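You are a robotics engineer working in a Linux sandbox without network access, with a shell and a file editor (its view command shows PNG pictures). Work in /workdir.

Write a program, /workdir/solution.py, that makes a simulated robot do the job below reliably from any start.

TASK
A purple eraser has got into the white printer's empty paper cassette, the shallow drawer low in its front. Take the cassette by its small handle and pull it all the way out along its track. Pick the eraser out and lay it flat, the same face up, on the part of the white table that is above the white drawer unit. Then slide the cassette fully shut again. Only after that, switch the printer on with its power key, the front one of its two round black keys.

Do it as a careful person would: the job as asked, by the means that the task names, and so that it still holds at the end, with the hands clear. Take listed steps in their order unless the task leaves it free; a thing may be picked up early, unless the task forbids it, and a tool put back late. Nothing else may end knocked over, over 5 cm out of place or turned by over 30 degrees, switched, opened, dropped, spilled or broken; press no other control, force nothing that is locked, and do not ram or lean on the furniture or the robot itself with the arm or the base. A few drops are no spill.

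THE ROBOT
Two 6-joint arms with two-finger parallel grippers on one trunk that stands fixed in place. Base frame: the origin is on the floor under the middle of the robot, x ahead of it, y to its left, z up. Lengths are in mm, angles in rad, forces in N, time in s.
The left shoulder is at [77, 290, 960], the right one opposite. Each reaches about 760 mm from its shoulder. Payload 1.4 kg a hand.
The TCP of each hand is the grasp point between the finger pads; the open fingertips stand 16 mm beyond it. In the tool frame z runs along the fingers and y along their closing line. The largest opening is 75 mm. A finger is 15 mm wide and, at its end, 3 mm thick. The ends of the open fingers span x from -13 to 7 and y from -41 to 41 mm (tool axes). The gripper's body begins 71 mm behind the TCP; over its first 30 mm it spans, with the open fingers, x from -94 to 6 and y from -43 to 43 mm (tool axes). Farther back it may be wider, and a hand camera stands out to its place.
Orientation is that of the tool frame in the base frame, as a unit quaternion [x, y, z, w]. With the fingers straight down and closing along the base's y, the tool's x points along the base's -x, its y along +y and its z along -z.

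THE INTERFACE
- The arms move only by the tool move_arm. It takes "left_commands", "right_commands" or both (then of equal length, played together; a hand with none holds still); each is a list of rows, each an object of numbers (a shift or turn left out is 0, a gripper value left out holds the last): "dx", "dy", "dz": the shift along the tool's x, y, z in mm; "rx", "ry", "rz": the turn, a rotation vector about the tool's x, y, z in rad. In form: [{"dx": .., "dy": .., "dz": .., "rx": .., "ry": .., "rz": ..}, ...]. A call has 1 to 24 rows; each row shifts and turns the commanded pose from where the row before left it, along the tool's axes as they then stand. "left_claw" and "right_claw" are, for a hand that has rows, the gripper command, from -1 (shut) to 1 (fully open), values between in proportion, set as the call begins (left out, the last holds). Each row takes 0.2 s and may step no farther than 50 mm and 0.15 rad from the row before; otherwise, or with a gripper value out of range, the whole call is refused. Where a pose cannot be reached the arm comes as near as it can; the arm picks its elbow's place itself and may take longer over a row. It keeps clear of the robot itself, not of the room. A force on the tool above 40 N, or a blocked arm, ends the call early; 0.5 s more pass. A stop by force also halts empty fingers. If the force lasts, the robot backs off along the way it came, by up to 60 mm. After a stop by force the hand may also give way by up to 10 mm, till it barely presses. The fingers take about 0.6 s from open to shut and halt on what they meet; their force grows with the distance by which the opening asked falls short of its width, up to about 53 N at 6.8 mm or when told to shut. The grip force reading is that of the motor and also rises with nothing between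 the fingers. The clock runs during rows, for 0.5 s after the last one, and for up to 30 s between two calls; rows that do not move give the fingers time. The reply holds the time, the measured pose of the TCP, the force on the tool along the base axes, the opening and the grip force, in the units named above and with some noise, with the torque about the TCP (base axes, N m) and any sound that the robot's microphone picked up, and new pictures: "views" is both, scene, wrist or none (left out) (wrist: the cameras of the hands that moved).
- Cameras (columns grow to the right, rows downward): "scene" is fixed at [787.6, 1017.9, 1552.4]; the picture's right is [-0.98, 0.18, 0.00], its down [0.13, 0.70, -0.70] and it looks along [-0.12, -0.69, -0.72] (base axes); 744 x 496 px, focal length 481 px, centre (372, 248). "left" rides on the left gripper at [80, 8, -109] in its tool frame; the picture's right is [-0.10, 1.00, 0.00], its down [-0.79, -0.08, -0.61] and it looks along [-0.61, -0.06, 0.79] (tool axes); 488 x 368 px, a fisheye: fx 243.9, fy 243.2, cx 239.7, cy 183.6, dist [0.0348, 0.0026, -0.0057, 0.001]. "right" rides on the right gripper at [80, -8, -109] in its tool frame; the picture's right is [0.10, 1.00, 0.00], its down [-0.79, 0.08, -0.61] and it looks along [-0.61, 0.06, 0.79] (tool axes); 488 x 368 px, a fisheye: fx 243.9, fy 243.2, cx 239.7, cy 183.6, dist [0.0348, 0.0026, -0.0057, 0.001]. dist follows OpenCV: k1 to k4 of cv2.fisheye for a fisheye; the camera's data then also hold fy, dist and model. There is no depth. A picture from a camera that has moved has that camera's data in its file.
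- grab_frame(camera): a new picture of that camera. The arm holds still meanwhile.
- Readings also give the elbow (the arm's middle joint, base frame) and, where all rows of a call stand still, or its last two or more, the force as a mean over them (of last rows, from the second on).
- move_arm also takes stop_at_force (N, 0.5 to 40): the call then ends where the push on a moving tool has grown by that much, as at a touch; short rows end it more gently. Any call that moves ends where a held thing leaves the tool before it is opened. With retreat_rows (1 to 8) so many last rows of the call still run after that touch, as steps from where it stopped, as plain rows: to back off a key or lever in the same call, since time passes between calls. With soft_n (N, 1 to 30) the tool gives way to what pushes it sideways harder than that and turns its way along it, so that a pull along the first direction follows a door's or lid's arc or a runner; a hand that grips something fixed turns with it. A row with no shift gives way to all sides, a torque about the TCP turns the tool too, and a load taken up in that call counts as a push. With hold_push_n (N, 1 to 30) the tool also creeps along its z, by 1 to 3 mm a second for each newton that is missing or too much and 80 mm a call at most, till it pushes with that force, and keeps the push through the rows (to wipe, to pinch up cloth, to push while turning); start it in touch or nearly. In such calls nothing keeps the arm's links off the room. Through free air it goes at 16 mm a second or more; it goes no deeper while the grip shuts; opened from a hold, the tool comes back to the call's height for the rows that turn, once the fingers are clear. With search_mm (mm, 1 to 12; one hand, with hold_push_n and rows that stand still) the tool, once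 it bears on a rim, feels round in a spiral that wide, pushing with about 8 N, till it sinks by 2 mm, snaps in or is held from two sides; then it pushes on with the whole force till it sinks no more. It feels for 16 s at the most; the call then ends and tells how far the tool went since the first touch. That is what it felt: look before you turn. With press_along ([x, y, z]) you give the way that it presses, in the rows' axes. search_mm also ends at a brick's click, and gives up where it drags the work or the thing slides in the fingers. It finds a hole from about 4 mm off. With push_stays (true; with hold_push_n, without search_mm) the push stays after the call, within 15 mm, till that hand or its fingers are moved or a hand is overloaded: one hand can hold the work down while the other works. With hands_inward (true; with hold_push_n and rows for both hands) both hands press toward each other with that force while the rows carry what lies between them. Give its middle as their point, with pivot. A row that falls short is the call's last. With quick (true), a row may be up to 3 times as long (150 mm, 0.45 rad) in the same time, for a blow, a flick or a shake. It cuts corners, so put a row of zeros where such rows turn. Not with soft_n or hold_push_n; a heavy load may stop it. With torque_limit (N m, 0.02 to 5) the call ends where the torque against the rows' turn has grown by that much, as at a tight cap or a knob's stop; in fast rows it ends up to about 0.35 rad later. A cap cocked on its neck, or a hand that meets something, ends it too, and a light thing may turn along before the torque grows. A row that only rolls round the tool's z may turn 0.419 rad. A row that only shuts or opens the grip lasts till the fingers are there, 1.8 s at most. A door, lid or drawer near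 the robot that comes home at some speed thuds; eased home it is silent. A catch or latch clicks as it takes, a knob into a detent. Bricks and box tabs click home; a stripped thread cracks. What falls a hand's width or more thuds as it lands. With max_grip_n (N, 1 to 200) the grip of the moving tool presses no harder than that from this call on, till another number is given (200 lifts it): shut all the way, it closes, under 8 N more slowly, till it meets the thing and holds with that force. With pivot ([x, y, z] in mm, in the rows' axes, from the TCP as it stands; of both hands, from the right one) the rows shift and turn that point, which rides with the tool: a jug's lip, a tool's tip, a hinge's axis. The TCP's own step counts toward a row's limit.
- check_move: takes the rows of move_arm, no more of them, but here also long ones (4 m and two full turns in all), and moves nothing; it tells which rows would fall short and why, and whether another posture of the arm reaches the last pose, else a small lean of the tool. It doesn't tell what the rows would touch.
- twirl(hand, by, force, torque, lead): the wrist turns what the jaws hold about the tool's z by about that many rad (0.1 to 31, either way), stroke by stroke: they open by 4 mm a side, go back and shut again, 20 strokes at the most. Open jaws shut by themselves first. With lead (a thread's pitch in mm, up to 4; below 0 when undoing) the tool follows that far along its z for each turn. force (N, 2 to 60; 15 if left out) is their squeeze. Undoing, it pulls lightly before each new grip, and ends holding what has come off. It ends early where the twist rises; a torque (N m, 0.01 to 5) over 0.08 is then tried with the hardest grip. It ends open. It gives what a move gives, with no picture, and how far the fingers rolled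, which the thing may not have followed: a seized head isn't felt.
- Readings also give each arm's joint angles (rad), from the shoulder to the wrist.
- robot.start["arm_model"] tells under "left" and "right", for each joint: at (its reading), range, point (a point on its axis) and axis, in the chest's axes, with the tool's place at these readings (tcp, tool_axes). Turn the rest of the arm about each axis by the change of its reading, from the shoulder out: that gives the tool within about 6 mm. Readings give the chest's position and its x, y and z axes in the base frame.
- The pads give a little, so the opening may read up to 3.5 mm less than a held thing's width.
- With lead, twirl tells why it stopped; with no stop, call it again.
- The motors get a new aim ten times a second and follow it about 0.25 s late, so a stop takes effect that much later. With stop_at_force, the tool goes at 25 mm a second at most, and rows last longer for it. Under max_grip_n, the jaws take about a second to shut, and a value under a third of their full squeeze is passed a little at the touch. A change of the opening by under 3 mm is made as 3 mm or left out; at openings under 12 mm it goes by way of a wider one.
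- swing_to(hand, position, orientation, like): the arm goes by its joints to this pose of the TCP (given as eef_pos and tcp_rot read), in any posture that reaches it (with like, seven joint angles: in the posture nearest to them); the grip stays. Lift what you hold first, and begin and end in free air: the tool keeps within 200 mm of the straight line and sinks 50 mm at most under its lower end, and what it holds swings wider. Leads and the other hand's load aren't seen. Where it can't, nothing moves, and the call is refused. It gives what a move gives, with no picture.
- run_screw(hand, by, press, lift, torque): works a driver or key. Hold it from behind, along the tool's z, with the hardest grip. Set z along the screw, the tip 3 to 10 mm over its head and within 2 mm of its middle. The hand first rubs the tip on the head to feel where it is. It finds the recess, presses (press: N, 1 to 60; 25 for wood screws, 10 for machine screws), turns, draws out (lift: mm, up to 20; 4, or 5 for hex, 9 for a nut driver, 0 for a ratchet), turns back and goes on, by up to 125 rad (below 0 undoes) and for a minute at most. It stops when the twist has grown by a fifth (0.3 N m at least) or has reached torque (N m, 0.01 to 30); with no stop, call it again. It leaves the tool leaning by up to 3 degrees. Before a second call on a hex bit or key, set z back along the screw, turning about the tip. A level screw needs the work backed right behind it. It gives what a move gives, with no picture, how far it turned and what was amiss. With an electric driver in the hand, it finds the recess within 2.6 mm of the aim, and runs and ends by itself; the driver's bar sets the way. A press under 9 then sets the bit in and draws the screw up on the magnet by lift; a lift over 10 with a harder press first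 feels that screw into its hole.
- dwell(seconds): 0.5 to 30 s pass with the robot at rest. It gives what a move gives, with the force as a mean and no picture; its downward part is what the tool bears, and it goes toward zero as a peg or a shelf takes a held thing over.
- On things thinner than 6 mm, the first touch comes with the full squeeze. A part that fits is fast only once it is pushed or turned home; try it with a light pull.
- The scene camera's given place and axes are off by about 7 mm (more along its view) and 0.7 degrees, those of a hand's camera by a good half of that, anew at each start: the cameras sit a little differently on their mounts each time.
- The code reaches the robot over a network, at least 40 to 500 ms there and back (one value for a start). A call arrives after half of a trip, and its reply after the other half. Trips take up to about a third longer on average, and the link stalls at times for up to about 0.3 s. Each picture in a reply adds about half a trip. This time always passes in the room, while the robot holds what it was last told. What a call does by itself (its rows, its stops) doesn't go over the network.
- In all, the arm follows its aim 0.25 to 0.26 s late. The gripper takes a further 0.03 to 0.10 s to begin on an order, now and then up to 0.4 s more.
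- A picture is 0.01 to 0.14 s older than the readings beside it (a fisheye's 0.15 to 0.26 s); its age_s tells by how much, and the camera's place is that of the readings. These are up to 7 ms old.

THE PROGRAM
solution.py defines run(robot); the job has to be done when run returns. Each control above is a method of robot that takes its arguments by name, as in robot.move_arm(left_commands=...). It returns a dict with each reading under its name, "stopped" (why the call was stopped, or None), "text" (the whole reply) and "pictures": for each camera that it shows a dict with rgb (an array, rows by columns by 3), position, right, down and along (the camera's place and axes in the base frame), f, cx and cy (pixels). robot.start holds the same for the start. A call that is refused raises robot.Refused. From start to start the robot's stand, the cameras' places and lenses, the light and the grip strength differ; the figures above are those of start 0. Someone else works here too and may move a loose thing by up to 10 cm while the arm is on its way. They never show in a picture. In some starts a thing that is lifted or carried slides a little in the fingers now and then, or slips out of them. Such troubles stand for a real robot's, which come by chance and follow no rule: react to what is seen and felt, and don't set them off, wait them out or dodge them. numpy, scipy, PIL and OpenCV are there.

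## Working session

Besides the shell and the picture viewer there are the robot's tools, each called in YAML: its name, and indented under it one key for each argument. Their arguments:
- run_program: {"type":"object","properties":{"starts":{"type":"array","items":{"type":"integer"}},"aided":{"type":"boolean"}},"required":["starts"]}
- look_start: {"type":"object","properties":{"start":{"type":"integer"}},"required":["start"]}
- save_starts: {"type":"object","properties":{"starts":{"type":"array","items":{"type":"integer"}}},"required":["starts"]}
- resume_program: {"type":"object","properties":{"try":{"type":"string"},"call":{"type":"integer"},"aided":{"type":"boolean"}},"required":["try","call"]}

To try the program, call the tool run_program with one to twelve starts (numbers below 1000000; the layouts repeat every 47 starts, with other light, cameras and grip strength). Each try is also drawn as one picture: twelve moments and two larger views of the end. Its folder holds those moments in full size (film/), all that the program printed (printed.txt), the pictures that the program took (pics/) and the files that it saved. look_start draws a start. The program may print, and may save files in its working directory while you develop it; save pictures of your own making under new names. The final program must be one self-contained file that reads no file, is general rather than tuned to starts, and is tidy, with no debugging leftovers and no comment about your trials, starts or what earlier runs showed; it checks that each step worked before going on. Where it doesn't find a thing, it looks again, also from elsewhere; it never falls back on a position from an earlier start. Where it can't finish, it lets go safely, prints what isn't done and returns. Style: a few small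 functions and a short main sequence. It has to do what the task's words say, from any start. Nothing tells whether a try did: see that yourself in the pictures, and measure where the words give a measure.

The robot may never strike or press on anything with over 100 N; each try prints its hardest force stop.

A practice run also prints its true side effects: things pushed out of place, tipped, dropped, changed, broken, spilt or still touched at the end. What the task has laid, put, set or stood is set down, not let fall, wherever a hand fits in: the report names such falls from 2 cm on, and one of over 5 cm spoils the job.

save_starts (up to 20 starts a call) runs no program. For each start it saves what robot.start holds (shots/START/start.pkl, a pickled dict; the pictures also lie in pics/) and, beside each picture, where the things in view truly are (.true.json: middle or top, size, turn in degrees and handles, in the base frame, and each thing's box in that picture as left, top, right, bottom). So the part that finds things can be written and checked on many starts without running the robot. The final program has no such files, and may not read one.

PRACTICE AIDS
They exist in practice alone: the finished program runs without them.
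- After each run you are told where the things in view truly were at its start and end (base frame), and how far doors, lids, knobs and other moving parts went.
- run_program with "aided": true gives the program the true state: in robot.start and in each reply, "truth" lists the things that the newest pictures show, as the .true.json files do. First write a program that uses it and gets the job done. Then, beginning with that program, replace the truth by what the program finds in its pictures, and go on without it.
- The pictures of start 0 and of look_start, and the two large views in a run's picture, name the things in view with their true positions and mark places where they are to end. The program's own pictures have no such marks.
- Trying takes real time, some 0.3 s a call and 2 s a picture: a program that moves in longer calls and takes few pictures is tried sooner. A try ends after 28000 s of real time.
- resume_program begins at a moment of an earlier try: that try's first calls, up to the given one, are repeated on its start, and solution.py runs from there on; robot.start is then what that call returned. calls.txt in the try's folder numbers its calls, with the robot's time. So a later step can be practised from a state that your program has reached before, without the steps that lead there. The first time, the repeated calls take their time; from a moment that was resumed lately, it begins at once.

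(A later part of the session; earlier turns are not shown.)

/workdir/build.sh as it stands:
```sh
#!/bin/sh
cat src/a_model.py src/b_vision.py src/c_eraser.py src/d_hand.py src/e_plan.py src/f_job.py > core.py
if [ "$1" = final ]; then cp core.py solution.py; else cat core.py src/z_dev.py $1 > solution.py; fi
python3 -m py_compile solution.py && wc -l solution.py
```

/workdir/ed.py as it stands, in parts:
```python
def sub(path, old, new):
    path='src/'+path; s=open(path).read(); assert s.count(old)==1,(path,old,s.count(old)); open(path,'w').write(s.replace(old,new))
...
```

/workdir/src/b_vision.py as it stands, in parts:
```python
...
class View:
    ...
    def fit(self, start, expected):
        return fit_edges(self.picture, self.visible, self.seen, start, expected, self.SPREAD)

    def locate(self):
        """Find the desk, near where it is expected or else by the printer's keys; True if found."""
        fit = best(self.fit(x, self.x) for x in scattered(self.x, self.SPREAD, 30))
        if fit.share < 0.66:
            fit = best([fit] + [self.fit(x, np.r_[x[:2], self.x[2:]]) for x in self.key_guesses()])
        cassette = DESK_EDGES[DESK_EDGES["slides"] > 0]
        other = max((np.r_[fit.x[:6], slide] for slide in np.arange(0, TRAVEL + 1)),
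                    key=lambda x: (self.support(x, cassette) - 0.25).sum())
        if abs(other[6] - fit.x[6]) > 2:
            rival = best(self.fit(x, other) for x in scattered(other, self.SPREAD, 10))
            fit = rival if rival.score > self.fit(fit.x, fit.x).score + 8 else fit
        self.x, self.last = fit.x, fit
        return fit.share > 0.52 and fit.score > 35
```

```bash
cd /workdir; cat src/e_plan.py src/f_job.py src/z_dev.py; cat sm.py lg.sh ed.py
```

```text
# ---------------------------------------------------------------- choosing a grasp

FINGERTIP = np.array([(7.4, 0, 12), (3, 0, 15.3), (-3, 0, 16), (-10, 0, 11)])
FINGER_RIDGE = np.vstack([np.linspace((7.4, 2, 12), (7.8, 6.3, -15), 8), np.linspace((7.8, 6.3, -15), (7.8, 22, -56), 9),
                          np.linspace((7.4, 0, 12), (7.8, 0, -56), 16), np.linspace((-10, 2, 11), (-70, 15, -56), 12)])
CAMERA_BODY = np.array([89.0, 0, -121])
RELAY_SPOT, RELAY_YAW = np.array([-52.0, 32.0, TRAY_FLOOR]), -40
LANE_X, LANE_YAW, LAY_YAW = -50.0, -35, 0
Grasp = namedtuple("Grasp", "hand pitch yaw opening width lay_yaw")


def pose_at(foot, pitch, yaw, gap=1.5):
    """The pose in which the fingertips end just above the point foot."""
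    axes = attitude(pitch, yaw)
    return foot + gap * Z - min(FINGERTIP @ axes.T, key=lambda tip: tip[2]), axes


def has_room(hand, position, axes, opening, slide):
    """Whether fingers and camera keep clear of the table, the printer and the cassette."""
    ridge, things = FINGER_RIDGE + Y * opening / 2, PRINTER + cassette_walls(slide)
    fingers = position + np.vstack([ridge, ridge * [1, -1, 1]]) @ axes.T
    camera = position + axes @ (CAMERA_BODY)
    return distance(fingers, things).min() > 2 and distance(camera, [TABLE, *things]) > 25


def grasp_choices(hand, eraser):
    """(cost, grasp) across the eraser, which turns into line as the fingers shut, or by its ends."""
    for pitch, quarter, skew in product(range(30, 61, 3), range(4), range(-30, 31, 5)):
        yaw, by_ends = (eraser.yaw + 90 * quarter + skew + 180) % 360 - 180, quarter % 2
        if abs(yaw) > 100 or (by_ends and abs(skew) > 5):
            continue
        angle = np.radians(abs(skew))
        opening = 75 if by_ends else ERASER_WIDTH / np.cos(angle) + 24 * np.tan(angle) + 16
        lay_yaw = LAY_YAW if hand.side == "left" else RELAY_YAW + 90 * by_ends
        cost = abs(skew) + abs(pitch - 39) + 25 * by_ends + 0.3 * abs(yaw) + 200 * (hand.side == "right" or pitch > 55)
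        yield cost, Grasp(hand, pitch, yaw, opening, ERASER_LENGTH if by_ends else ERASER_WIDTH, lay_yaw)


def plan_grasp(left, right, eraser, spot, slide):
    """The best grasp with which the left hand can lay the eraser on the spot, else one with which
    the right hand can move it within the left's reach."""
    hands = [left, right] if np.linalg.norm(eraser.foot - RELAY_SPOT) > 15 else [left]
    choices = sorted((choice for hand in hands for choice in grasp_choices(hand, eraser)), key=lambda c: c[0])
    for least_bend, (_, grasp) in product((0.9, 0.7), choices):
        target = spot if grasp.hand is left else RELAY_SPOT
        poses = pose_at(eraser.foot, grasp.pitch, grasp.yaw), pose_at(target, grasp.pitch, grasp.lay_yaw)
        if all(has_room(grasp.hand, *pose, grasp.opening, slide) for pose in poses) \
                and all(grasp.hand.bend(*pose) > least_bend for pose in poses):
            return grasp
    raise Trouble("no hand can get a grip on the eraser where it lies")


def plan_press(left, right):
    """The hand, and the pose in which its shut fingertips touch the power key."""
    for least_bend, pitch, (hand, yaw) in product((1.0, 0.85, 0.7), range(39, 70, 3), ((left, -22), (right, 22))):
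        pose = pose_at(POWER_KEY, pitch, yaw, gap=0)
        if hand.bend(*pose) > least_bend and has_room(hand, pose[0] + 3 * Z, pose[1], 0, 0):
            return hand, pose
    raise Trouble("no hand reaches the power key")


# ---------------------------------------------------------------- the job

HANDLE_AXES = attitude(45, 0, 90)
SURVEYS = [((440, -60, 935), attitude(40, 0, 85)), ((420, -20, 950), attitude(25)),
           ((420, -170, 950), attitude(25)), ((380, 30, 980), attitude(30, 15, 85)),
           ((380, -220, 980), attitude(30, 0, 85))]
OTHER_STANDPOINTS = np.array([(0, 0, 0), (-20, 15, 15), (-15, -20, 30), (-40, 0, 45)])


class Job:
    def __init__(self, robot):
        self.left, self.right = Hand(robot, "left"), Hand(robot, "right")
        self.slide, self.table, self.unit_y, self.spot = 0.0, TableMap(), None, None

    def views(self, hand, position, axes, **options):
        """Views of the desk from that pose and, as more are wanted, from others near by."""
        for offset in OTHER_STANDPOINTS:
            hand.move(position + offset, axes, **options)
            view = hand.look(self.slide)
            if view:
                yield view

    def look_from(self, hand, position, axes, **options):
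        for view in self.views(hand, position, axes, **options):
            return view
        raise Trouble(f"the {hand.side} camera can't make out the printer")

    def park(self, hand):
        hand.rise_to(880)
        home = np.array([330, 300 * hand.outward, 960]) + hand.error[:3]
        hand.move(home, attitude(15), opening=75)

    def find_printer(self):
        self.left.calibrate()
        self.park(self.left)
        self.right.calibrate()
        for position, axes in SURVEYS:
            self.right.move(position + self.right.error[:3], axes)
            view = self.right.look(self.slide)
            if view:
                self.left.error[:2], self.slide = view.x[:2], view.x[6]
                return self.park(self.right)
        raise Trouble("the printer was not found")

    def find_unit(self):
        for y in (380, 480, 260):
            for view in self.views(self.left, np.array([-260, y, 950]), attitude(20, -10)):
                self.unit_y = find_drawer_unit(view)
                if self.unit_y is not None:
                    return
        raise Trouble("the drawer unit was not found")

    def find_spot(self):
        """Choose a bare place over the drawer unit that is open toward the table's front."""
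        places = [np.array([x, self.unit_y + y, TABLE_TOP]) for x in (-5, 10, 25) for y in range(-160, 161, 10)]

        def room(place):
            return self.table.room(place, np.r_[LANE_X, place[1:]])

        for count, y in enumerate((60, -20, -100, 20, -60, 100), 1):
            self.table.add(self.look_from(self.left, np.array([-95, self.unit_y + y, 905]), attitude(35, -5)))
            self.spot = max(places, key=lambda place: min(room(place), 50) - 0.02 * place[1] - 0.2 * abs(place[0] - 10))
            if count >= 3 and room(self.spot) > 50 - 3 * count:
                return
        raise Trouble("there is no bare place on the table above the drawer unit")

    def look_at_handle(self, back):
        position = HANDLE - self.slide * X - back * HANDLE_AXES[:, 2]
        self.slide = self.look_from(self.right, position, HANDLE_AXES, opening=19).x[6].clip(0, TRAVEL)

    def take_handle(self):
        self.look_at_handle(45)
        for back in (32, 20, 12, 6):
            self.right.move(HANDLE - self.slide * X - back * HANDLE_AXES[:, 2], HANDLE_AXES, step=6)
        self.right.grip(0)
        if not 2.5 < self.right.opening < 9:
            raise Trouble("the handle was missed")

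    def run_cassette(self, goal):
        """With the handle held, draw the cassette along its track till it meets the stop."""
        hand, length = self.right, abs(goal - self.slide)
        way, start, origin = X * np.sign(self.slide - goal), self.right.position, self.slide
        gone, idle = 0.0, 0
        try:
            hand.shift(way * max(length - 6, 0), step=9)
            for _ in range(12):
                before = (hand.position - start) @ way
                hand.shift(4 * way, step=2)
                gone = (hand.position - start) @ way
                idle = idle + 1 if gone - before < 1.2 and gone > length - 3 else 0
                home = hand.clicked or idle > 3 if goal == 0 else idle > 0
                if home or hand.opening < 2.5 or gone > length + 3:
                    break
            hand.shift(-3 * way)
        finally:
            self.slide = np.clip(origin - (hand.position - start)[0], 0, TRAVEL)

    def set_cassette(self, goal):
        hand = self.right
        self.park(self.left)
        hand.move(HANDLE - self.slide * X + [-90, 0, 130], HANDLE_AXES)
        self.look_at_handle(90)
        for _ in range(4):
            with suppress(Trouble):
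                self.take_handle()
                self.run_cassette(goal)
            hand.grip(19)
            hand.shift(-25 * HANDLE_AXES[:, 2], step=8)
            self.look_at_handle(70)
            if abs(self.slide - goal) < 2:
                return self.park(hand)
        raise Trouble(f"the cassette stands {abs(self.slide - goal):.0f} mm short of its stop")

    def seek_eraser(self, near):
        """Look for the eraser, first from the standpoint nearest to where it was last."""
        stands = [((-120, 90, 905), -45), ((-110, 230, 900), -25), ((-90, self.spot[1] - 40, 900), -5)]
        for offset in OTHER_STANDPOINTS:
            for position, yaw in sorted(stands, key=lambda stand: abs(stand[0][1] - near[1])):
                eraser = find_eraser(self.look_from(self.left, position + offset, attitude(38, yaw), opening=75))
                if eraser:
                    return eraser
        raise Trouble("the eraser is nowhere to be seen lying flat")

    def pick(self, grasp, eraser):
        hand = grasp.hand
        position, axes = pose_at(eraser.foot, grasp.pitch, grasp.yaw)
        hand.move(*hand.raised(position, axes, 120), opening=grasp.opening)
        now = find_eraser(self.look_from(hand, *hand.raised(position, axes, 62), step=20))
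        if not now or np.linalg.norm(now.foot - eraser.foot) > 10 or heading(now.yaw) @ heading(eraser.yaw) < 0.98:
            raise Trouble("the eraser has been moved")
        position = position + now.foot - eraser.foot
        hand.hover(position, axes)
        hand.sink_to(position[2])
        if np.linalg.norm(hand.position - position) > 6:
            raise Trouble("the fingers don't get down beside the eraser")
        hand.grip(0, 30)

    def route(self, grasp, source):
        """Feet and yaws along which the eraser is carried: low along the table's front, if that is bare."""
        over_rim = TRAY_RIM + 12
        if grasp.hand is self.right:
            return [(np.r_[RELAY_SPOT[:2], over_rim], grasp.lay_yaw)]
        first, last = np.array([LANE_X, max(source[1], 135), over_rim]), np.r_[LANE_X, self.spot[1:]]
        height = TABLE_TOP + (18 if self.table.room(first, last) > 15 else 100)
        route = [(first, LANE_YAW)] if source[1] < 135 else []
        for y in np.linspace(first[1], last[1], 2 + int(abs(last[1] - first[1]) / 90))[1:]:
            route.append((np.array([LANE_X, y, height]), np.interp(y - last[1], (-200, 0), (LANE_YAW, grasp.lay_yaw))))
        return route + [(self.spot + 18 * Z, grasp.lay_yaw)]

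    def carry(self, grasp, source):
        hand = grasp.hand
        hand.rise_to(hand.position[2] + (TRAY_RIM + 12 - TRAY_FLOOR if source[2] == TRAY_FLOOR else 18))
        for foot, yaw in self.route(grasp, source):
            if abs(hand.opening - grasp.width) > 8:
                raise Trouble("the eraser is not in the hand")
            hand.glide(*pose_at(foot, grasp.pitch, yaw))
        hand.hover(*pose_at(self.spot if hand is self.left else RELAY_SPOT, grasp.pitch, grasp.lay_yaw))

    def let_go(self, hand):
        """Set down what the fingers hold, open them and rise."""
        if hand.opening > 8 and hand.reply[hand.side + "_grip_force"] > 8:
            with suppress(Trouble):
                hand.sink_to(TABLE_TOP - 5, gentle=True)
            hand.grip(min(hand.opening + 20, 75))
        hand.rise_to(880)

    def lies_on_spot(self, eraser):
        x, y, z = eraser.foot
        return z == TABLE_TOP and x > TABLE_FRONT + 56 and abs(y - self.unit_y) < UNIT_WIDTH / 2 - 50

    def move_eraser(self):
        near = HANDLE
        for _ in range(8):
            eraser = self.seek_eraser(near)
            if self.lies_on_spot(eraser):
                return
            grasp = plan_grasp(self.left, self.right, eraser, self.spot, self.slide)
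            if grasp.hand is self.right:
                self.park(self.left)
            with suppress(Trouble):
                self.pick(grasp, eraser)
                self.carry(grasp, eraser.foot)
            self.let_go(grasp.hand)
            near = grasp.hand.position
            if grasp.hand is self.right:
                self.park(self.right)
        raise Trouble("the eraser could not be laid on the table")

    def switch_on(self):
        """Press the power key till the display is lit. The key toggles, so each press ends at its click."""
        hand, (position, axes) = plan_press(self.left, self.right)
        self.look_from(hand, position + [-80, 0, 90], axes, opening=0)
        above = hand.raised(position, axes, 55)
        blank = display_tone(self.look_from(hand, *above, step=20))
        for _ in range(5):
            with suppress(Trouble):
                hand.hover(position, axes)
                hand.sink_to(position[2] - 10, press=90, gentle=True)
            hand.rise_to(position[2] + 40)
            if abs(display_tone(self.look_from(hand, *above, step=20)) - blank) > 0.045:
                return self.park(hand)
        raise Trouble("the display stays blank")

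    def withdraw(self):
        for hand in (self.left, self.right):
            with suppress(Trouble, hand.robot.Refused):
                self.let_go(hand)
                self.park(hand)


def run(robot):
    job = Job(robot)
    steps = [("find the printer", job.find_printer),
             ("find the drawer unit", job.find_unit),
             ("find a place for the eraser", job.find_spot),
             ("pull the cassette out", lambda: job.set_cassette(TRAVEL)),
             ("lay the eraser on the table", job.move_eraser),
             ("shut the cassette", lambda: job.set_cassette(0.0)),
             ("switch the printer on", job.switch_on)]
    for number, (_, step) in enumerate(steps):
        try:
            step()
        except (Trouble, robot.Refused) as trouble:
            job.withdraw()
            print(f"Stopped because {trouble}. Not done:", ", ".join(name for name, _ in steps[number:]))
            return


# ---- development logging
import pickle, sys, traceback
np.set_printoptions(precision=1, suppress=True, linewidth=200)
_LOG = open("dev.txt", "w"); _PICS = []
def _say(*a): print(*a, file=_LOG, flush=True)
_send, _look, _find, _plan, _run, _loc, _lit, _unit, _press = Hand.send, Hand.look, find_eraser, plan_grasp, run, View.locate, display_tone, find_drawer_unit, plan_press
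_init = Trouble.__init__
def _tr(self, *a): _say("   TROUBLE", *a); print("trouble:", *a); _init(self, *a)
Trouble.__init__ = _tr
def _who():
    f = sys._getframe(2); names = []
    while f and f.f_code.co_name != "run":
        if f.f_code.co_name not in ("<genexpr>", "<lambda>", "shift", "move", "send", "look", "views", "rise"): names.append(f.f_code.co_name)
        f = f.f_back
    return "<".join([n for n in names if n != "hover"][:2])
def send(self, rows, opening=None, **o):
    before, A = self.position, self.read_pose()[1]
    try: _send(self, rows, opening, **o)
    finally:
        r = self.reply; p = self.position
        if "views" not in o:
            cmd = A @ np.sum([[w.get(k, 0) for k in ("dx", "dy", "dz")] for w in rows], 0)
            _say(r["t"], self.side[0], _who(), "cmd", cmd, "got", p - before, "at", p, "F", np.round(r[self.side + "_contact_force"]), "w", self.opening, r[self.side + "_grip_force"], "el", r[self.side + "_joint angles"][3], r["stopped"] or "", r.get("heard", ""))
def locate(self):
    x0 = self.x.copy(); ok = _loc(self); f = self.last
    _say("   LOOK", len(_PICS), ok, round(f.score, 0), round(f.share, 2), "x", f.x[:3], np.degrees(f.x[3:6]), round(f.x[6], 1), "moved", (f.x - x0)[:3], np.degrees((f.x - x0)[3:6]))
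    _PICS.append(dict(read=self.read_pose, mount=self.mount, x0=x0, x=f.x, ok=ok, score=f.score, share=f.share))
    return ok
def look(self, slide):
    v = _look(self, slide)
    _PICS[-1].update(side=self.side, pic=self.reply["pictures"][self.side], w=self.opening, who=_who(), truth=self.reply.get("truth"))
    return v
def find_eraser(view):
    e = _find(view); _say("   ERASER", e); return e
def display_tone(view):
    e = _lit(view); _say("   LIT", round(float(e), 3)); return e
def find_drawer_unit(view):
    e = _unit(view); _say("   UNIT", e); return e
_fm = fit_mount
def fit_mount(*a):
    f = _fm(*a); _say("   MOUNT", round(f.share, 2), f.x[0]); return f
def plan_grasp(*a):
    g = _plan(*a); _say("   PLAN", g.hand.side, np.array(g[1:]), "spot", a[3]); return g
def plan_press(*a):
    g = _press(*a); _say("   PRESS", g[0].side, g[1][0], round(np.degrees(np.arccos(-g[1][1][2, 2])))); return g
Hand.send, Hand.look, View.locate = send, look, locate
def run(robot):
    try:
        _run(robot)
    except Exception:
        _say(traceback.format_exc()); print(traceback.format_exc()[-400:])
    pickle.dump(_PICS, open("looks.pkl", "wb"))
import sys,re,glob,pickle,numpy as np
for run in sys.argv[1:]:
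    T=open(run+'/dev.txt').read().split('\n'); o=[]
    L=pickle.load(open(run+'/looks.pkl','rb'))
    o.append('M'+'/'.join(l.split()[1] for l in T if 'MOUNT' in l))
    o.append('looks %d fail %d minsc %.0f'%(len(L),sum(not d['ok'] for d in L),min([d['score'] for d in L if d['ok']] or [0])))
    for l in T:
        if 'PLAN' in l or 'PRESS' in l: o.append(re.sub(r'\s+',' ',l.replace('PLAN','').replace('PRESS','K')).replace('. ',' ').strip())
        if 'LIT' in l: o.append(l.split()[1])
        if 'TROUBLE' in l or 'Error' in l: o.append(l.strip()[:90])
        if 'ERASER None' in l: o.append('noER')
        if l.endswith('click') or l.endswith('thud'): o.append(l.split()[-1]+':'+l.split()[2][:7])
    z=[float(re.search(r'at \[\s*(\S+)\s+(\S+)\s+([\d.]+)',l).group(3)) for l in T if ' l glide' in l]
    if z: o.append('carry z '+' '.join('%.0f'%v for v in z))
    print(run[5:],' | '.join(o))
#!/bin/sh
# usage: lg.sh run pattern
grep -E "$2" runs/$1/dev.txt | sed -E 's/\[ +/[/g; s/ +\]/]/g; s/ +/ /g; s/\.([] ])/\1/g; s/np.float64//g; s/array//g' | cut -c1-${3:-170}
def sub(path, old, new):
    path='src/'+path; s=open(path).read(); assert s.count(old)==1,(path,old,s.count(old)); open(path,'w').write(s.replace(old,new))
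def between(path, start, end, new):
    path='src/'+path; s=open(path).read(); assert s.count(start)==1,(path,start,s.count(start)); i=s.index(start); j=s.index(end,i+1) if end else len(s); open(path,'w').write(s[:i]+new+s[j:])
```

```bash
cd /workdir; python3 - <<'E'
from ed import *
sub('b_vision.py','return fit.share > 0.52 and fit.score > 35','return fit.share > 0.52 and fit.score > (20 if fit.share > 0.62 else 35)')
E
./build.sh
```

```text
984 solution.py
```

run_program:
  starts: [105,106,107,108,109,110,111,112,113,114]

```text
start 105: the program ran to its end; ended at 195 s after 134 calls; force stops 0; side effects: none; picture: runs/012_start105/film.png
truly, at the start (base frame, mm): printer paper cassette middle [700.0, -83.0, 770.0], slid to 0.0 (shut 0.0, open 125.0); white table top [700.0, 430.0, 757.0], turned -90.0 degrees; printer power key middle [674.0, 25.0, 817.0], slid to -0.0 (shut 0.0, open 2.0); roll end cap middle [532.0, -502.0, 908.0], turned -90.0 degrees; roll end cap middle [534.0, -554.0, 909.0], turned -90.0 degrees; roll end cap middle [531.0, -636.0, 917.0], turned -90.0 degrees; roll end cap middle [532.0, -690.0, 973.0], turned -90.0 degrees; roll end cap middle [529.0, -641.0, 857.0], turned -90.0 degrees; roll end cap middle [542.0, -694.0, 1027.0], turned -90.0 degrees; roll end cap middle [536.0, -696.0, 911.0], turned -90.0 degrees; hole punch lever middle [660.0, 212.0, 815.0], turned to -0.0 degrees (shut 0.0, open 16.0); hole punch middle [670.0, 210.0, 776.0], turned -100.0 degrees
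truly, at the end (base frame, mm): printer paper cassette middle [700.0, -83.0, 770.0], slid to 0.1 (shut 0.0, open 125.0); eraser middle [625.0, 468.0, 763.0], turned -90.0 degrees; white table top [700.0, 430.0, 757.0], turned -90.0 degrees; printer power key middle [674.0, 25.0, 817.0], slid to -0.0 (shut 0.0, open 2.0); roll end cap middle [532.0, -502.0, 908.0], turned -90.0 degrees; roll end cap middle [534.0, -554.0, 909.0], turned -90.0 degrees; hole punch lever middle [660.0, 212.0, 815.0], turned to -0.0 degrees (shut 0.0, open 16.0); roll end cap middle [531.0, -636.0, 917.0], turned -90.0 degrees; hole punch middle [670.0, 210.0, 776.0], turned -100.0 degrees; roll end cap middle [529.0, -641.0, 857.0], turned -90.0 degrees; glitter gold vinyl roll middle [696.0, -502.0, 908.0], turned -90.0 degrees; printer lid middle [733.0, -220.0, 842.0], turned to -0.0 degrees (shut 0.0, open 85.0); pale vinyl roll middle [713.0, -501.0, 965.0], turned -90.0 degrees; pearl vinyl roll middle [718.0, -502.0, 1018.0], turned -90.0 degrees; roll end cap middle [532.0, -690.0, 973.0], turned -90.0 degrees; matt red vinyl roll middle [708.0, -505.0, 851.0], turned -90.0 degrees
truly, parts that move: printer paper cassette slides from 0 (shut) to 125 (open) mm: 0 at the start, 0 to 125 on the way, 0.1 at the end; printer power key slides from 0 (shut) to 2 (open) mm: -0 at the start, -0 to 1.3 on the way, -0 at the end; hole punch lever turns from 0 (shut) to 16 (open) degrees: -0 at the start, -0 to -0 on the way, -0 at the end; printer print key slides from 0 (shut) to 2 (open) mm: -0 at the start, -0 to -0 on the way, -0 at the end; stapler arm turns from 0 (shut) to 9 (open) degrees: -0 at the start, -0 to -0 on the way, -0 at the end; printer lid turns from 0 (shut) to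 85 (open) degrees: -0 at the start, -0 to -0 on the way, -0 at the end; top white drawer unit drawer slides from 0 (shut) to 265 (open) mm: 0 at the start, 0 to 0 on the way, 0 at the end; swatch book cover turns from 0 (shut) to 180 (open) degrees: -0 at the start, -0 to -0 on the way, -0 at the end

start 106: the program ran to its end; ended at 259 s after 150 calls; force stops 0; side effects: none; picture: runs/012_start106/film.png
truly, at the start (base frame, mm): printer paper cassette middle [650.0, -133.0, 770.0], slid to 0.0 (shut 0.0, open 125.0); white table top [650.0, 380.0, 757.0], turned -90.0 degrees; printer power key middle [624.0, -25.0, 817.0], slid to -0.0 (shut 0.0, open 2.0); hole punch lever middle [610.0, 162.0, 815.0], turned to -0.0 degrees (shut 0.0, open 16.0); hole punch middle [620.0, 160.0, 776.0], turned -100.0 degrees; printer print key middle [664.0, -25.0, 831.0], slid to -0.0 (shut 0.0, open 2.0)
truly, at the end (base frame, mm): printer paper cassette middle [650.0, -133.0, 770.0], slid to 0.0 (shut 0.0, open 125.0); eraser middle [582.0, 424.0, 763.0], turned -90.0 degrees; white table top [650.0, 380.0, 757.0], turned -90.0 degrees; printer power key middle [624.0, -25.0, 817.0], slid to -0.0 (shut 0.0, open 2.0); roll end cap middle [482.0, -552.0, 908.0], turned -90.0 degrees; roll end cap middle [484.0, -604.0, 909.0], turned -90.0 degrees; hole punch lever middle [610.0, 162.0, 815.0], turned to -0.0 degrees (shut 0.0, open 16.0); printer lid middle [684.0, -270.0, 842.0], turned to -0.0 degrees (shut 0.0, open 85.0); hole punch middle [620.0, 160.0, 776.0], turned -100.0 degrees; glitter gold vinyl roll middle [646.0, -552.0, 908.0], turned -90.0 degrees; stapler arm middle [700.0, 348.0, 798.0], turned to -0.0 degrees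 (shut 0.0, open 9.0); pale vinyl roll middle [663.0, -551.0, 965.0], turned -90.0 degrees; roll end cap middle [481.0, -686.0, 917.0], turned -90.0 degrees; transfer printer middle [695.0, -244.0, 813.0], turned -90.0 degrees; pearl vinyl roll middle [668.0, -552.0, 1018.0], turned -90.0 degrees; stapler middle [700.0, 350.0, 773.0], turned -82.0 degrees
truly, parts that move: printer paper cassette slides from 0 (shut) to 125 (open) mm: 0 at the start, 0 to 125 on the way, 0 at the end; printer power key slides from 0 (shut) to 2 (open) mm: -0 at the start, -0 to 0.9 on the way, -0 at the end; hole punch lever turns from 0 (shut) to 16 (open) degrees: -0 at the start, -0 to -0 on the way, -0 at the end; printer print key slides from 0 (shut) to 2 (open) mm: -0 at the start, -0 to -0 on the way, -0 at the end; stapler arm turns from 0 (shut) to 9 (open) degrees: -0 at the start, -0 to -0 on the way, -0 at the end; printer lid turns from 0 (shut) to 85 (open) degrees: -0 at the start, -0 to -0 on the way, -0 at the end; top white drawer unit drawer slides from 0 (shut) to 265 (open) mm: 0 at the start, 0 to 0 on the way, 0 at the end; swatch book cover turns from 0 (shut) to 180 (open) degrees: -0 at the start, -0 to -0 on the way, -0 at the end

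start 107: the program ran to its end; ended at 259 s after 204 calls; force stops 0; side effects: none; picture: runs/012_start107/film.png
truly, at the start (base frame, mm): printer paper cassette middle [750.0, -133.0, 770.0], slid to 0.0 (shut 0.0, open 125.0); white table top [750.0, 380.0, 757.0], turned -90.0 degrees; printer power key middle [724.0, -25.0, 817.0], slid to -0.0 (shut 0.0, open 2.0)
truly, at the end (base frame, mm): printer paper cassette middle [750.0, -133.0, 770.0], slid to 0.1 (shut 0.0, open 125.0); eraser middle [674.0, 412.0, 763.0], turned 0.0 degrees; white table top [750.0, 380.0, 757.0], turned -90.0 degrees; printer power key middle [724.0, -25.0, 817.0], slid to -0.0 (shut 0.0, open 2.0); roll end cap middle [582.0, -552.0, 908.0], turned -90.0 degrees; roll end cap middle [584.0, -604.0, 909.0], turned -90.0 degrees; hole punch lever middle [710.0, 162.0, 815.0], turned to -0.0 degrees (shut 0.0, open 16.0)
truly, parts that move: printer paper cassette slides from 0 (shut) to 125 (open) mm: 0 at the start, 0 to 125 on the way, 0.1 at the end; printer power key slides from 0 (shut) to 2 (open) mm: -0 at the start, -0 to 0.3 on the way, -0 at the end; hole punch lever turns from 0 (shut) to 16 (open) degrees: -0 at the start, -0 to -0 on the way, -0 at the end; printer print key slides from 0 (shut) to 2 (open) mm: -0 at the start, -0 to -0 on the way, -0 at the end; stapler arm turns from 0 (shut) to 9 (open) degrees: -0 at the start, -0 to -0 on the way, -0 at the end; printer lid turns from 0 (shut) to 85 (open) degrees: -0 at the start, -0 to -0 on the way, -0 at the end; top white drawer unit drawer slides from 0 (shut) to 265 (open) mm: 0 at the start, 0 to 0 on the way, 0 at the end; swatch book cover turns from 0 (shut) to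 180 (open) degrees: -0 at the start, -0 to -0 on the way, -0 at the end

start 108: the program ran to its end; ended at 201 s after 136 calls; force stops 0; side effects: none; picture: runs/012_start108/film.png
truly, at the start (base frame, mm): printer paper cassette middle [700.0, -133.0, 770.0], slid to 0.0 (shut 0.0, open 125.0); white table top [700.0, 380.0, 757.0], turned -90.0 degrees; printer power key middle [674.0, -25.0, 817.0], slid to -0.0 (shut 0.0, open 2.0); roll end cap middle [532.0, -552.0, 908.0], turned -90.0 degrees; printer lid middle [734.0, -270.0, 842.0], turned to -0.0 degrees (shut 0.0, open 85.0); printer print key middle [714.0, -25.0, 831.0], slid to -0.0 (shut 0.0, open 2.0); hole punch lever middle [660.0, 162.0, 815.0], turned to -0.0 degrees (shut 0.0, open 16.0)
truly, at the end (base frame, mm): printer paper cassette middle [700.0, -133.0, 770.0], slid to 0.1 (shut 0.0, open 125.0); eraser middle [630.0, 409.0, 763.0], turned -1.0 degrees; white table top [700.0, 380.0, 757.0], turned -90.0 degrees; printer power key middle [674.0, -25.0, 817.0], slid to -0.0 (shut 0.0, open 2.0); roll end cap middle [532.0, -552.0, 908.0], turned -90.0 degrees; roll end cap middle [534.0, -604.0, 909.0], turned -90.0 degrees; hole punch lever middle [660.0, 162.0, 815.0], turned to -0.0 degrees (shut 0.0, open 16.0); printer lid middle [734.0, -270.0, 842.0], turned to -0.0 degrees (shut 0.0, open 85.0); hole punch middle [670.0, 160.0, 776.0], turned -100.0 degrees; roll end cap middle [531.0, -686.0, 917.0], turned -90.0 degrees; glitter gold vinyl roll middle [696.0, -552.0, 908.0], turned -90.0 degrees
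truly, parts that move: printer paper cassette slides from 0 (shut) to 125 (open) mm: 0 at the start, 0 to 125 on the way, 0.1 at the end; printer power key slides from 0 (shut) to 2 (open) mm: -0 at the start, -0 to 1.3 on the way, -0 at the end; printer lid turns from 0 (shut) to 85 (open) degrees: -0 at the start, -0 to -0 on the way, -0 at the end; printer print key slides from 0 (shut) to 2 (open) mm: -0 at the start, -0 to -0 on the way, -0 at the end; hole punch lever turns from 0 (shut) to 16 (open) degrees: -0 at the start, -0 to -0 on the way, -0 at the end; stapler arm turns from 0 (shut) to 9 (open) degrees: -0 at the start, -0 to -0 on the way, -0 at the end; top white drawer unit drawer slides from 0 (shut) to 265 (open) mm: 0 at the start, 0 to 0 on the way, 0 at the end; swatch book cover turns from 0 (shut) to 180 (open) degrees: -0 at the start, -0 to -0 on the way, -0 at the end

start 109: the program ran to its end; ended at 265 s after 193 calls; force stops 0; side effects: none; picture: runs/012_start109/film.png
truly, at the start (base frame, mm): printer paper cassette middle [750.0, -83.0, 770.0], slid to 0.0 (shut 0.0, open 125.0); white table top [750.0, 430.0, 757.0], turned -90.0 degrees; printer power key middle [724.0, 25.0, 817.0], slid to -0.0 (shut 0.0, open 2.0); hole punch lever middle [710.0, 212.0, 815.0], turned to -0.0 degrees (shut 0.0, open 16.0)
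truly, at the end (base frame, mm): printer paper cassette middle [750.0, -83.0, 770.0], slid to 0.1 (shut 0.0, open 125.0); eraser middle [673.0, 476.0, 763.0], turned 0.0 degrees; white table top [750.0, 430.0, 757.0], turned -90.0 degrees; printer power key middle [724.0, 25.0, 817.0], slid to -0.0 (shut 0.0, open 2.0); roll end cap middle [582.0, -502.0, 908.0], turned -90.0 degrees; roll end cap middle [584.0, -554.0, 909.0], turned -90.0 degrees; hole punch lever middle [710.0, 212.0, 815.0], turned to -0.0 degrees (shut 0.0, open 16.0); roll end cap middle [581.0, -636.0, 917.0], turned -90.0 degrees; roll end cap middle [579.0, -641.0, 857.0], turned -90.0 degrees
truly, parts that move: printer paper cassette slides from 0 (shut) to 125 (open) mm: 0 at the start, 0 to 125 on the way, 0.1 at the end; printer power key slides from 0 (shut) to 2 (open) mm: -0 at the start, -0 to 0.4 on the way, -0 at the end; hole punch lever turns from 0 (shut) to 16 (open) degrees: -0 at the start, -0 to -0 on the way, -0 at the end; printer print key slides from 0 (shut) to 2 (open) mm: -0 at the start, -0 to -0 on the way, -0 at the end; printer lid turns from 0 (shut) to 85 (open) degrees: -0 at the start, -0 to -0 on the way, -0 at the end; stapler arm turns from 0 (shut) to 9 (open) degrees: -0 at the start, -0 to -0 on the way, -0 at the end; top white drawer unit drawer slides from 0 (shut) to 265 (open) mm: 0 at the start, 0 to 0 on the way, 0 at the end; swatch book cover turns from 0 (shut) to 180 (open) degrees: -0 at the start, -0 to -0 on the way, -0 at the end

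start 110: the program ran to its end; ended at 173 s after 130 calls; force stops 0; side effects: none; picture: runs/012_start110/film.png
truly, at the start (base frame, mm): printer paper cassette middle [700.0, -83.0, 770.0], slid to 0.0 (shut 0.0, open 125.0); white table top [700.0, 430.0, 757.0], turned -90.0 degrees; printer power key middle [674.0, 25.0, 817.0], slid to -0.0 (shut 0.0, open 2.0); hole punch lever middle [660.0, 212.0, 815.0], turned to -0.0 degrees (shut 0.0, open 16.0); hole punch middle [670.0, 210.0, 776.0], turned -100.0 degrees; printer print key middle [714.0, 25.0, 831.0], slid to -0.0 (shut 0.0, open 2.0)
truly, at the end (base frame, mm): printer paper cassette middle [700.0, -83.0, 770.0], slid to 0.1 (shut 0.0, open 125.0); eraser middle [626.0, 473.0, 763.0], turned -90.0 degrees; white table top [700.0, 430.0, 757.0], turned -90.0 degrees; printer power key middle [674.0, 25.0, 817.0], slid to -0.0 (shut 0.0, open 2.0); roll end cap middle [532.0, -502.0, 908.0], turned -90.0 degrees; roll end cap middle [534.0, -554.0, 909.0], turned -90.0 degrees; hole punch lever middle [660.0, 212.0, 815.0], turned to -0.0 degrees (shut 0.0, open 16.0); roll end cap middle [531.0, -635.0, 917.0], turned -90.0 degrees; hole punch middle [670.0, 210.0, 776.0], turned -100.0 degrees; roll end cap middle [529.0, -641.0, 857.0], turned -90.0 degrees; glitter gold vinyl roll middle [696.0, -502.0, 908.0], turned -90.0 degrees; printer lid middle [734.0, -220.0, 842.0], turned to -0.0 degrees (shut 0.0, open 85.0); pale vinyl roll middle [713.0, -501.0, 965.0], turned -90.0 degrees; pearl vinyl roll middle [718.0, -502.0, 1018.0], turned -90.0 degrees; roll end cap middle [532.0, -690.0, 973.0], turned -90.0 degrees; matt red vinyl roll middle [708.0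, -505.0, 851.0], turned -90.0 degrees
truly, parts that move: printer paper cassette slides from 0 (shut) to 125 (open) mm: 0 at the start, 0 to 125 on the way, 0.1 at the end; printer power key slides from 0 (shut) to 2 (open) mm: -0 at the start, -0 to 1 on the way, -0 at the end; hole punch lever turns from 0 (shut) to 16 (open) degrees: -0 at the start, -0 to -0 on the way, -0 at the end; printer print key slides from 0 (shut) to 2 (open) mm: -0 at the start, -0 to -0 on the way, -0 at the end; stapler arm turns from 0 (shut) to 9 (open) degrees: -0 at the start, -0 to -0 on the way, -0 at the end; printer lid turns from 0 (shut) to 85 (open) degrees: -0 at the start, -0 to -0 on the way, -0 at the end; top white drawer unit drawer slides from 0 (shut) to 265 (open) mm: 0 at the start, 0 to 0 on the way, 0 at the end; swatch book cover turns from 0 (shut) to 180 (open) degrees: -0 at the start, -0 to -0 on the way, -0 at the end

start 111: the program ran to its end; ended at 210 s after 136 calls; force stops 0; side effects: none; picture: runs/012_start111/film.png
truly, at the start (base frame, mm): printer paper cassette middle [650.0, -133.0, 770.0], slid to 0.0 (shut 0.0, open 125.0); white table top [650.0, 380.0, 757.0], turned -90.0 degrees; printer power key middle [624.0, -25.0, 817.0], slid to -0.0 (shut 0.0, open 2.0); hole punch lever middle [610.0, 162.0, 815.0], turned to -0.0 degrees (shut 0.0, open 16.0); printer print key middle [664.0, -25.0, 831.0], slid to -0.0 (shut 0.0, open 2.0); hole punch middle [620.0, 160.0, 776.0], turned -100.0 degrees; printer lid middle [684.0, -270.0, 842.0], turned to -0.0 degrees (shut 0.0, open 85.0)
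truly, at the end (base frame, mm): printer paper cassette middle [650.0, -133.0, 770.0], slid to 0.1 (shut 0.0, open 125.0); eraser middle [575.0, 425.0, 763.0], turned -90.0 degrees; white table top [650.0, 380.0, 757.0], turned -90.0 degrees; printer power key middle [624.0, -25.0, 817.0], slid to -0.0 (shut 0.0, open 2.0); roll end cap middle [482.0, -552.0, 908.0], turned -90.0 degrees; roll end cap middle [484.0, -604.0, 909.0], turned -90.0 degrees; hole punch lever middle [610.0, 162.0, 815.0], turned to -0.0 degrees (shut 0.0, open 16.0); printer lid middle [684.0, -270.0, 842.0], turned to -0.0 degrees (shut 0.0, open 85.0); hole punch middle [620.0, 160.0, 776.0], turned -100.0 degrees; glitter gold vinyl roll middle [646.0, -552.0, 908.0], turned -90.0 degrees; stapler arm middle [700.0, 348.0, 798.0], turned to -0.0 degrees (shut 0.0, open 9.0); pale vinyl roll middle [663.0, -551.0, 965.0], turned -90.0 degrees; roll end cap middle [481.0, -686.0, 917.0], turned -90.0 degrees; transfer printer middle [695.0, -244.0, 813.0], turned -90.0 degrees; pearl vinyl roll middle [668.0, -552.0, 1018.0], turned -90.0 degrees; stapler middle [700.0, 350.0, 773.0], turned -82.0 degrees
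truly, parts that move: printer paper cassette slides from 0 (shut) to 125 (open) mm: 0 at the start, 0 to 125 on the way, 0.1 at the end; printer power key slides from 0 (shut) to 2 (open) mm: -0 at the start, -0 to 1.5 on the way, -0 at the end; hole punch lever turns from 0 (shut) to 16 (open) degrees: -0 at the start, -0 to -0 on the way, -0 at the end; printer print key slides from 0 (shut) to 2 (open) mm: -0 at the start, -0 to -0 on the way, -0 at the end; printer lid turns from 0 (shut) to 85 (open) degrees: -0 at the start, -0 to -0 on the way, -0 at the end; stapler arm turns from 0 (shut) to 9 (open) degrees: -0 at the start, -0 to -0 on the way, -0 at the end; top white drawer unit drawer slides from 0 (shut) to 265 (open) mm: 0 at the start, 0 to 0 on the way, 0 at the end; swatch book cover turns from 0 (shut) to 180 (open) degrees: -0 at the start, -0 to -0 on the way, -0 at the end

start 112: the program ran to its end; ended at 275 s after 180 calls; force stops 0; side effects: none; picture: runs/012_start112/film.png
truly, at the start (base frame, mm): printer paper cassette middle [750.0, -133.0, 770.0], slid to 0.0 (shut 0.0, open 125.0); white table top [750.0, 380.0, 757.0], turned -90.0 degrees; printer power key middle [724.0, -25.0, 817.0], slid to -0.0 (shut 0.0, open 2.0)
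truly, at the end (base frame, mm): printer paper cassette middle [750.0, -133.0, 770.0], slid to 0.1 (shut 0.0, open 125.0); eraser middle [673.0, 408.0, 763.0], turned 0.0 degrees; white table top [750.0, 380.0, 757.0], turned -90.0 degrees; printer power key middle [724.0, -25.0, 817.0], slid to -0.0 (shut 0.0, open 2.0); roll end cap middle [582.0, -552.0, 908.0], turned -90.0 degrees; roll end cap middle [584.0, -604.0, 909.0], turned -90.0 degrees; hole punch lever middle [710.0, 162.0, 815.0], turned to -0.0 degrees (shut 0.0, open 16.0)
truly, parts that move: printer paper cassette slides from 0 (shut) to 125 (open) mm: 0 at the start, 0 to 125 on the way, 0.1 at the end; printer power key slides from 0 (shut) to 2 (open) mm: -0 at the start, -0 to 0.1 on the way, -0 at the end; hole punch lever turns from 0 (shut) to 16 (open) degrees: -0 at the start, -0 to -0 on the way, -0 at the end; printer print key slides from 0 (shut) to 2 (open) mm: -0 at the start, -0 to -0 on the way, -0 at the end; stapler arm turns from 0 (shut) to 9 (open) degrees: -0 at the start, -0 to -0 on the way, -0 at the end; printer lid turns from 0 (shut) to 85 (open) degrees: -0 at the start, -0 to -0 on the way, -0 at the end; top white drawer unit drawer slides from 0 (shut) to 265 (open) mm: 0 at the start, 0 to 0 on the way, 0 at the end; swatch book cover turns from 0 (shut) to 180 (open) degrees: -0 at the start, -0 to -0 on the way, -0 at the end

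start 113: the program ran to its end; ended at 81 s after 45 calls; force stops 0; side effects: none; picture: runs/012_start113/film.png
truly, at the start (base frame, mm): printer paper cassette middle [700.0, -133.0, 770.0], slid to 0.0 (shut 0.0, open 125.0); white table top [700.0, 380.0, 757.0], turned -90.0 degrees; printer power key middle [674.0, -25.0, 817.0], slid to -0.0 (shut 0.0, open 2.0); hole punch lever middle [660.0, 162.0, 815.0], turned to -0.0 degrees (shut 0.0, open 16.0); hole punch middle [670.0, 160.0, 776.0], turned -100.0 degrees
truly, at the end (base frame, mm): printer paper cassette middle [575.0, -133.0, 770.0], slid to 125.0 (shut 0.0, open 125.0); eraser middle [626.0, -126.0, 775.0], turned -84.0 degrees; white table top [700.0, 380.0, 757.0], turned -90.0 degrees; printer power key middle [674.0, -25.0, 817.0], slid to -0.0 (shut 0.0, open 2.0); roll end cap middle [532.0, -552.0, 908.0], turned -90.0 degrees; roll end cap middle [534.0, -604.0, 909.0], turned -90.0 degrees; hole punch lever middle [660.0, 162.0, 815.0], turned to -0.0 degrees (shut 0.0, open 16.0); hole punch middle [670.0, 160.0, 776.0], turned -100.0 degrees; printer lid middle [733.0, -270.0, 842.0], turned to -0.0 degrees (shut 0.0, open 85.0); roll end cap middle [531.0, -686.0, 917.0], turned -90.0 degrees; glitter gold vinyl roll middle [696.0, -552.0, 908.0], turned -90.0 degrees
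truly, parts that move: printer paper cassette slides from 0 (shut) to 125 (open) mm: 0 at the start, 0 to 125 on the way, 125 at the end; printer power key slides from 0 (shut) to 2 (open) mm: -0 at the start, -0 to -0 on the way, -0 at the end; hole punch lever turns from 0 (shut) to 16 (open) degrees: -0 at the start, -0 to -0 on the way, -0 at the end; printer print key slides from 0 (shut) to 2 (open) mm: -0 at the start, -0 to -0 on the way, -0 at the end; stapler arm turns from 0 (shut) to 9 (open) degrees: -0 at the start, -0 to -0 on the way, -0 at the end; printer lid turns from 0 (shut) to 85 (open) degrees: -0 at the start, -0 to -0 on the way, -0 at the end; top white drawer unit drawer slides from 0 (shut) to 265 (open) mm: 0 at the start, 0 to 0 on the way, 0 at the end; swatch book cover turns from 0 (shut) to 180 (open) degrees: -0 at the start, -0 to -0 on the way, -0 at the end
trouble: no hand can get a grip on the eraser where it lies
Stopped because no hand can get a grip on the eraser where it lies. Not done: lay the eraser on the table, shut the cassette, switch the printer on

start 114: the program ran to its end; ended at 296 s after 190 calls; force stops 0; side effects: none; picture: runs/012_start114/film.png
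truly, at the start (base frame, mm): printer paper cassette middle [750.0, -83.0, 770.0], slid to 0.0 (shut 0.0, open 125.0); white table top [750.0, 430.0, 757.0], turned -90.0 degrees; printer power key middle [724.0, 25.0, 817.0], slid to -0.0 (shut 0.0, open 2.0)
truly, at the end (base frame, mm): printer paper cassette middle [749.0, -83.0, 770.0], slid to 0.1 (shut 0.0, open 125.0); eraser middle [668.0, 480.0, 763.0], turned 1.0 degrees; white table top [750.0, 430.0, 757.0], turned -90.0 degrees; printer power key middle [724.0, 25.0, 817.0], slid to -0.0 (shut 0.0, open 2.0); roll end cap middle [582.0, -502.0, 908.0], turned -90.0 degrees; roll end cap middle [584.0, -554.0, 909.0], turned -90.0 degrees; hole punch lever middle [710.0, 212.0, 815.0], turned to -0.0 degrees (shut 0.0, open 16.0); roll end cap middle [581.0, -636.0, 917.0], turned -90.0 degrees; roll end cap middle [579.0, -641.0, 857.0], turned -90.0 degrees
truly, parts that move: printer paper cassette slides from 0 (shut) to 125 (open) mm: 0 at the start, 0 to 125 on the way, 0.1 at the end; printer power key slides from 0 (shut) to 2 (open) mm: -0 at the start, -0 to -0 on the way, -0 at the end; hole punch lever turns from 0 (shut) to 16 (open) degrees: -0 at the start, -0 to -0 on the way, -0 at the end; printer print key slides from 0 (shut) to 2 (open) mm: -0 at the start, -0 to -0 on the way, -0 at the end; printer lid turns from 0 (shut) to 85 (open) degrees: -0 at the start, -0 to -0 on the way, -0 at the end; stapler arm turns from 0 (shut) to 9 (open) degrees: -0 at the start, -0 to -0 on the way, -0 at the end; top white drawer unit drawer slides from 0 (shut) to 265 (open) mm: 0 at the start, 0 to 0 on the way, 0 at the end; swatch book cover turns from 0 (shut) to 180 (open) degrees: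 -0 at the start, -0 to -0 on the way, -0 at the end
```

```bash
cd /workdir; python3 sm.py runs/012_*
```

```text
012_start105 M0.97/0.98 | looks 17 fail 0 minsc 93 | left [51 0.2 75 62 0 ] spot [ 10 554.6 757 ] | click:run_cas | K left [ 52.4 110.3 831.7] 57 | -0.221 | click:sink_to | -0.363 | carry z 812 790 792 788 793 797 792
012_start106 M0.97/0.96 | looks 20 fail 3 minsc 33 | left [54 -0.1 75 62 0 ] spot [ 10 550.1 757 ] | click:run_cas | K right [ 54.3 106.5 832.5] 48 | -0.212 | click:sink_to | -0.527 | carry z 810 788 792 790 788 800 788
012_start107 M0.97/0.96 | looks 19 fail 0 minsc 38 | right [39 0.2 75 62 50 ] spot [ 10 545.6 757 ] | left [ 60 -39.9 38 22 0 ] spot [ 10 545.6 757 ] | click:run_cas | K right [ 50.1 104.8 830.2] 69 | -0.22 | click:sink_to | -0.356 | carry z 811 788 792 788 788 789 806
012_start108 M0.96/0.97 | looks 17 fail 0 minsc 33 | left [ 54 -69.8 48.1 22 0 ] spot [ 10 546.7 757 ] | click:run_cas | K right [ 53.7 106.3 832.3] 51 | -0.227 | click:sink_to | -0.394 | carry z 812 789 790 793 790 795 793
012_start109 M0.96/0.95 | looks 19 fail 0 minsc 73 | right [39 -0.1 75 62 50 ] spot [ 10 556.4 757 ] | left [ 51 -40 38 22 0.] spot [ 10 556.4 757 ] | click:run_cas | K left [ 50.1 111.2 830.2] 69 | -0.226 | click:sink_to | -0.333 | carry z 810 789 794 788 792 801 790
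012_start110 M0.97/0.97 | looks 17 fail 0 minsc 90 | left [51 -0.2 75 62 0 ] spot [ 10 556 757.] | click:run_cas | K left [ 52.4 110.3 831.7] 57 | -0.239 | click:sink_to | -0.377 | carry z 812 791 792 787 788 804 790
012_start111 M0.94/0.96 | looks 21 fail 4 minsc 34 | left [54 0.4 75 62 0 ] spot [ 10 554.9 757 ] | click:run_cas | K right [ 55.7 107.1 832.9] 42 | -0.225 | click:sink_to | -0.503 | carry z 814 791 787 790 791 796 792
012_start112 M0.97/0.96 | looks 19 fail 0 minsc 41 | right [39 0.8 75 62 50 ] spot [ 10 553.2 757 ] | left [ 54 -40.1 38 22 0 ] spot [ 10 553.2 757 ] | click:run_cas | K right [ 50.6 105 830.6] 66 | -0.253 | click:sink_to | -0.396 | carry z 810 789 792 791 788 796 796
012_start113 M0.97/0.96 | looks 9 fail 0 minsc 91 | TROUBLE no hand can get a grip on the eraser where it lies
012_start114 M0.96/0.95 | looks 24 fail 5 minsc 70 | right [39 0.2 75 62 50 ] spot [ 10 554 757.] | left [ 54 -39.2 38 22 0 ] spot [ 10 554 757.] | click:run_cas | K left [ 50.1 111.2 830.2] 69 | -0.219 | click:sink_to | -0.31 | carry z 813 788 793 790 791 797 793
```

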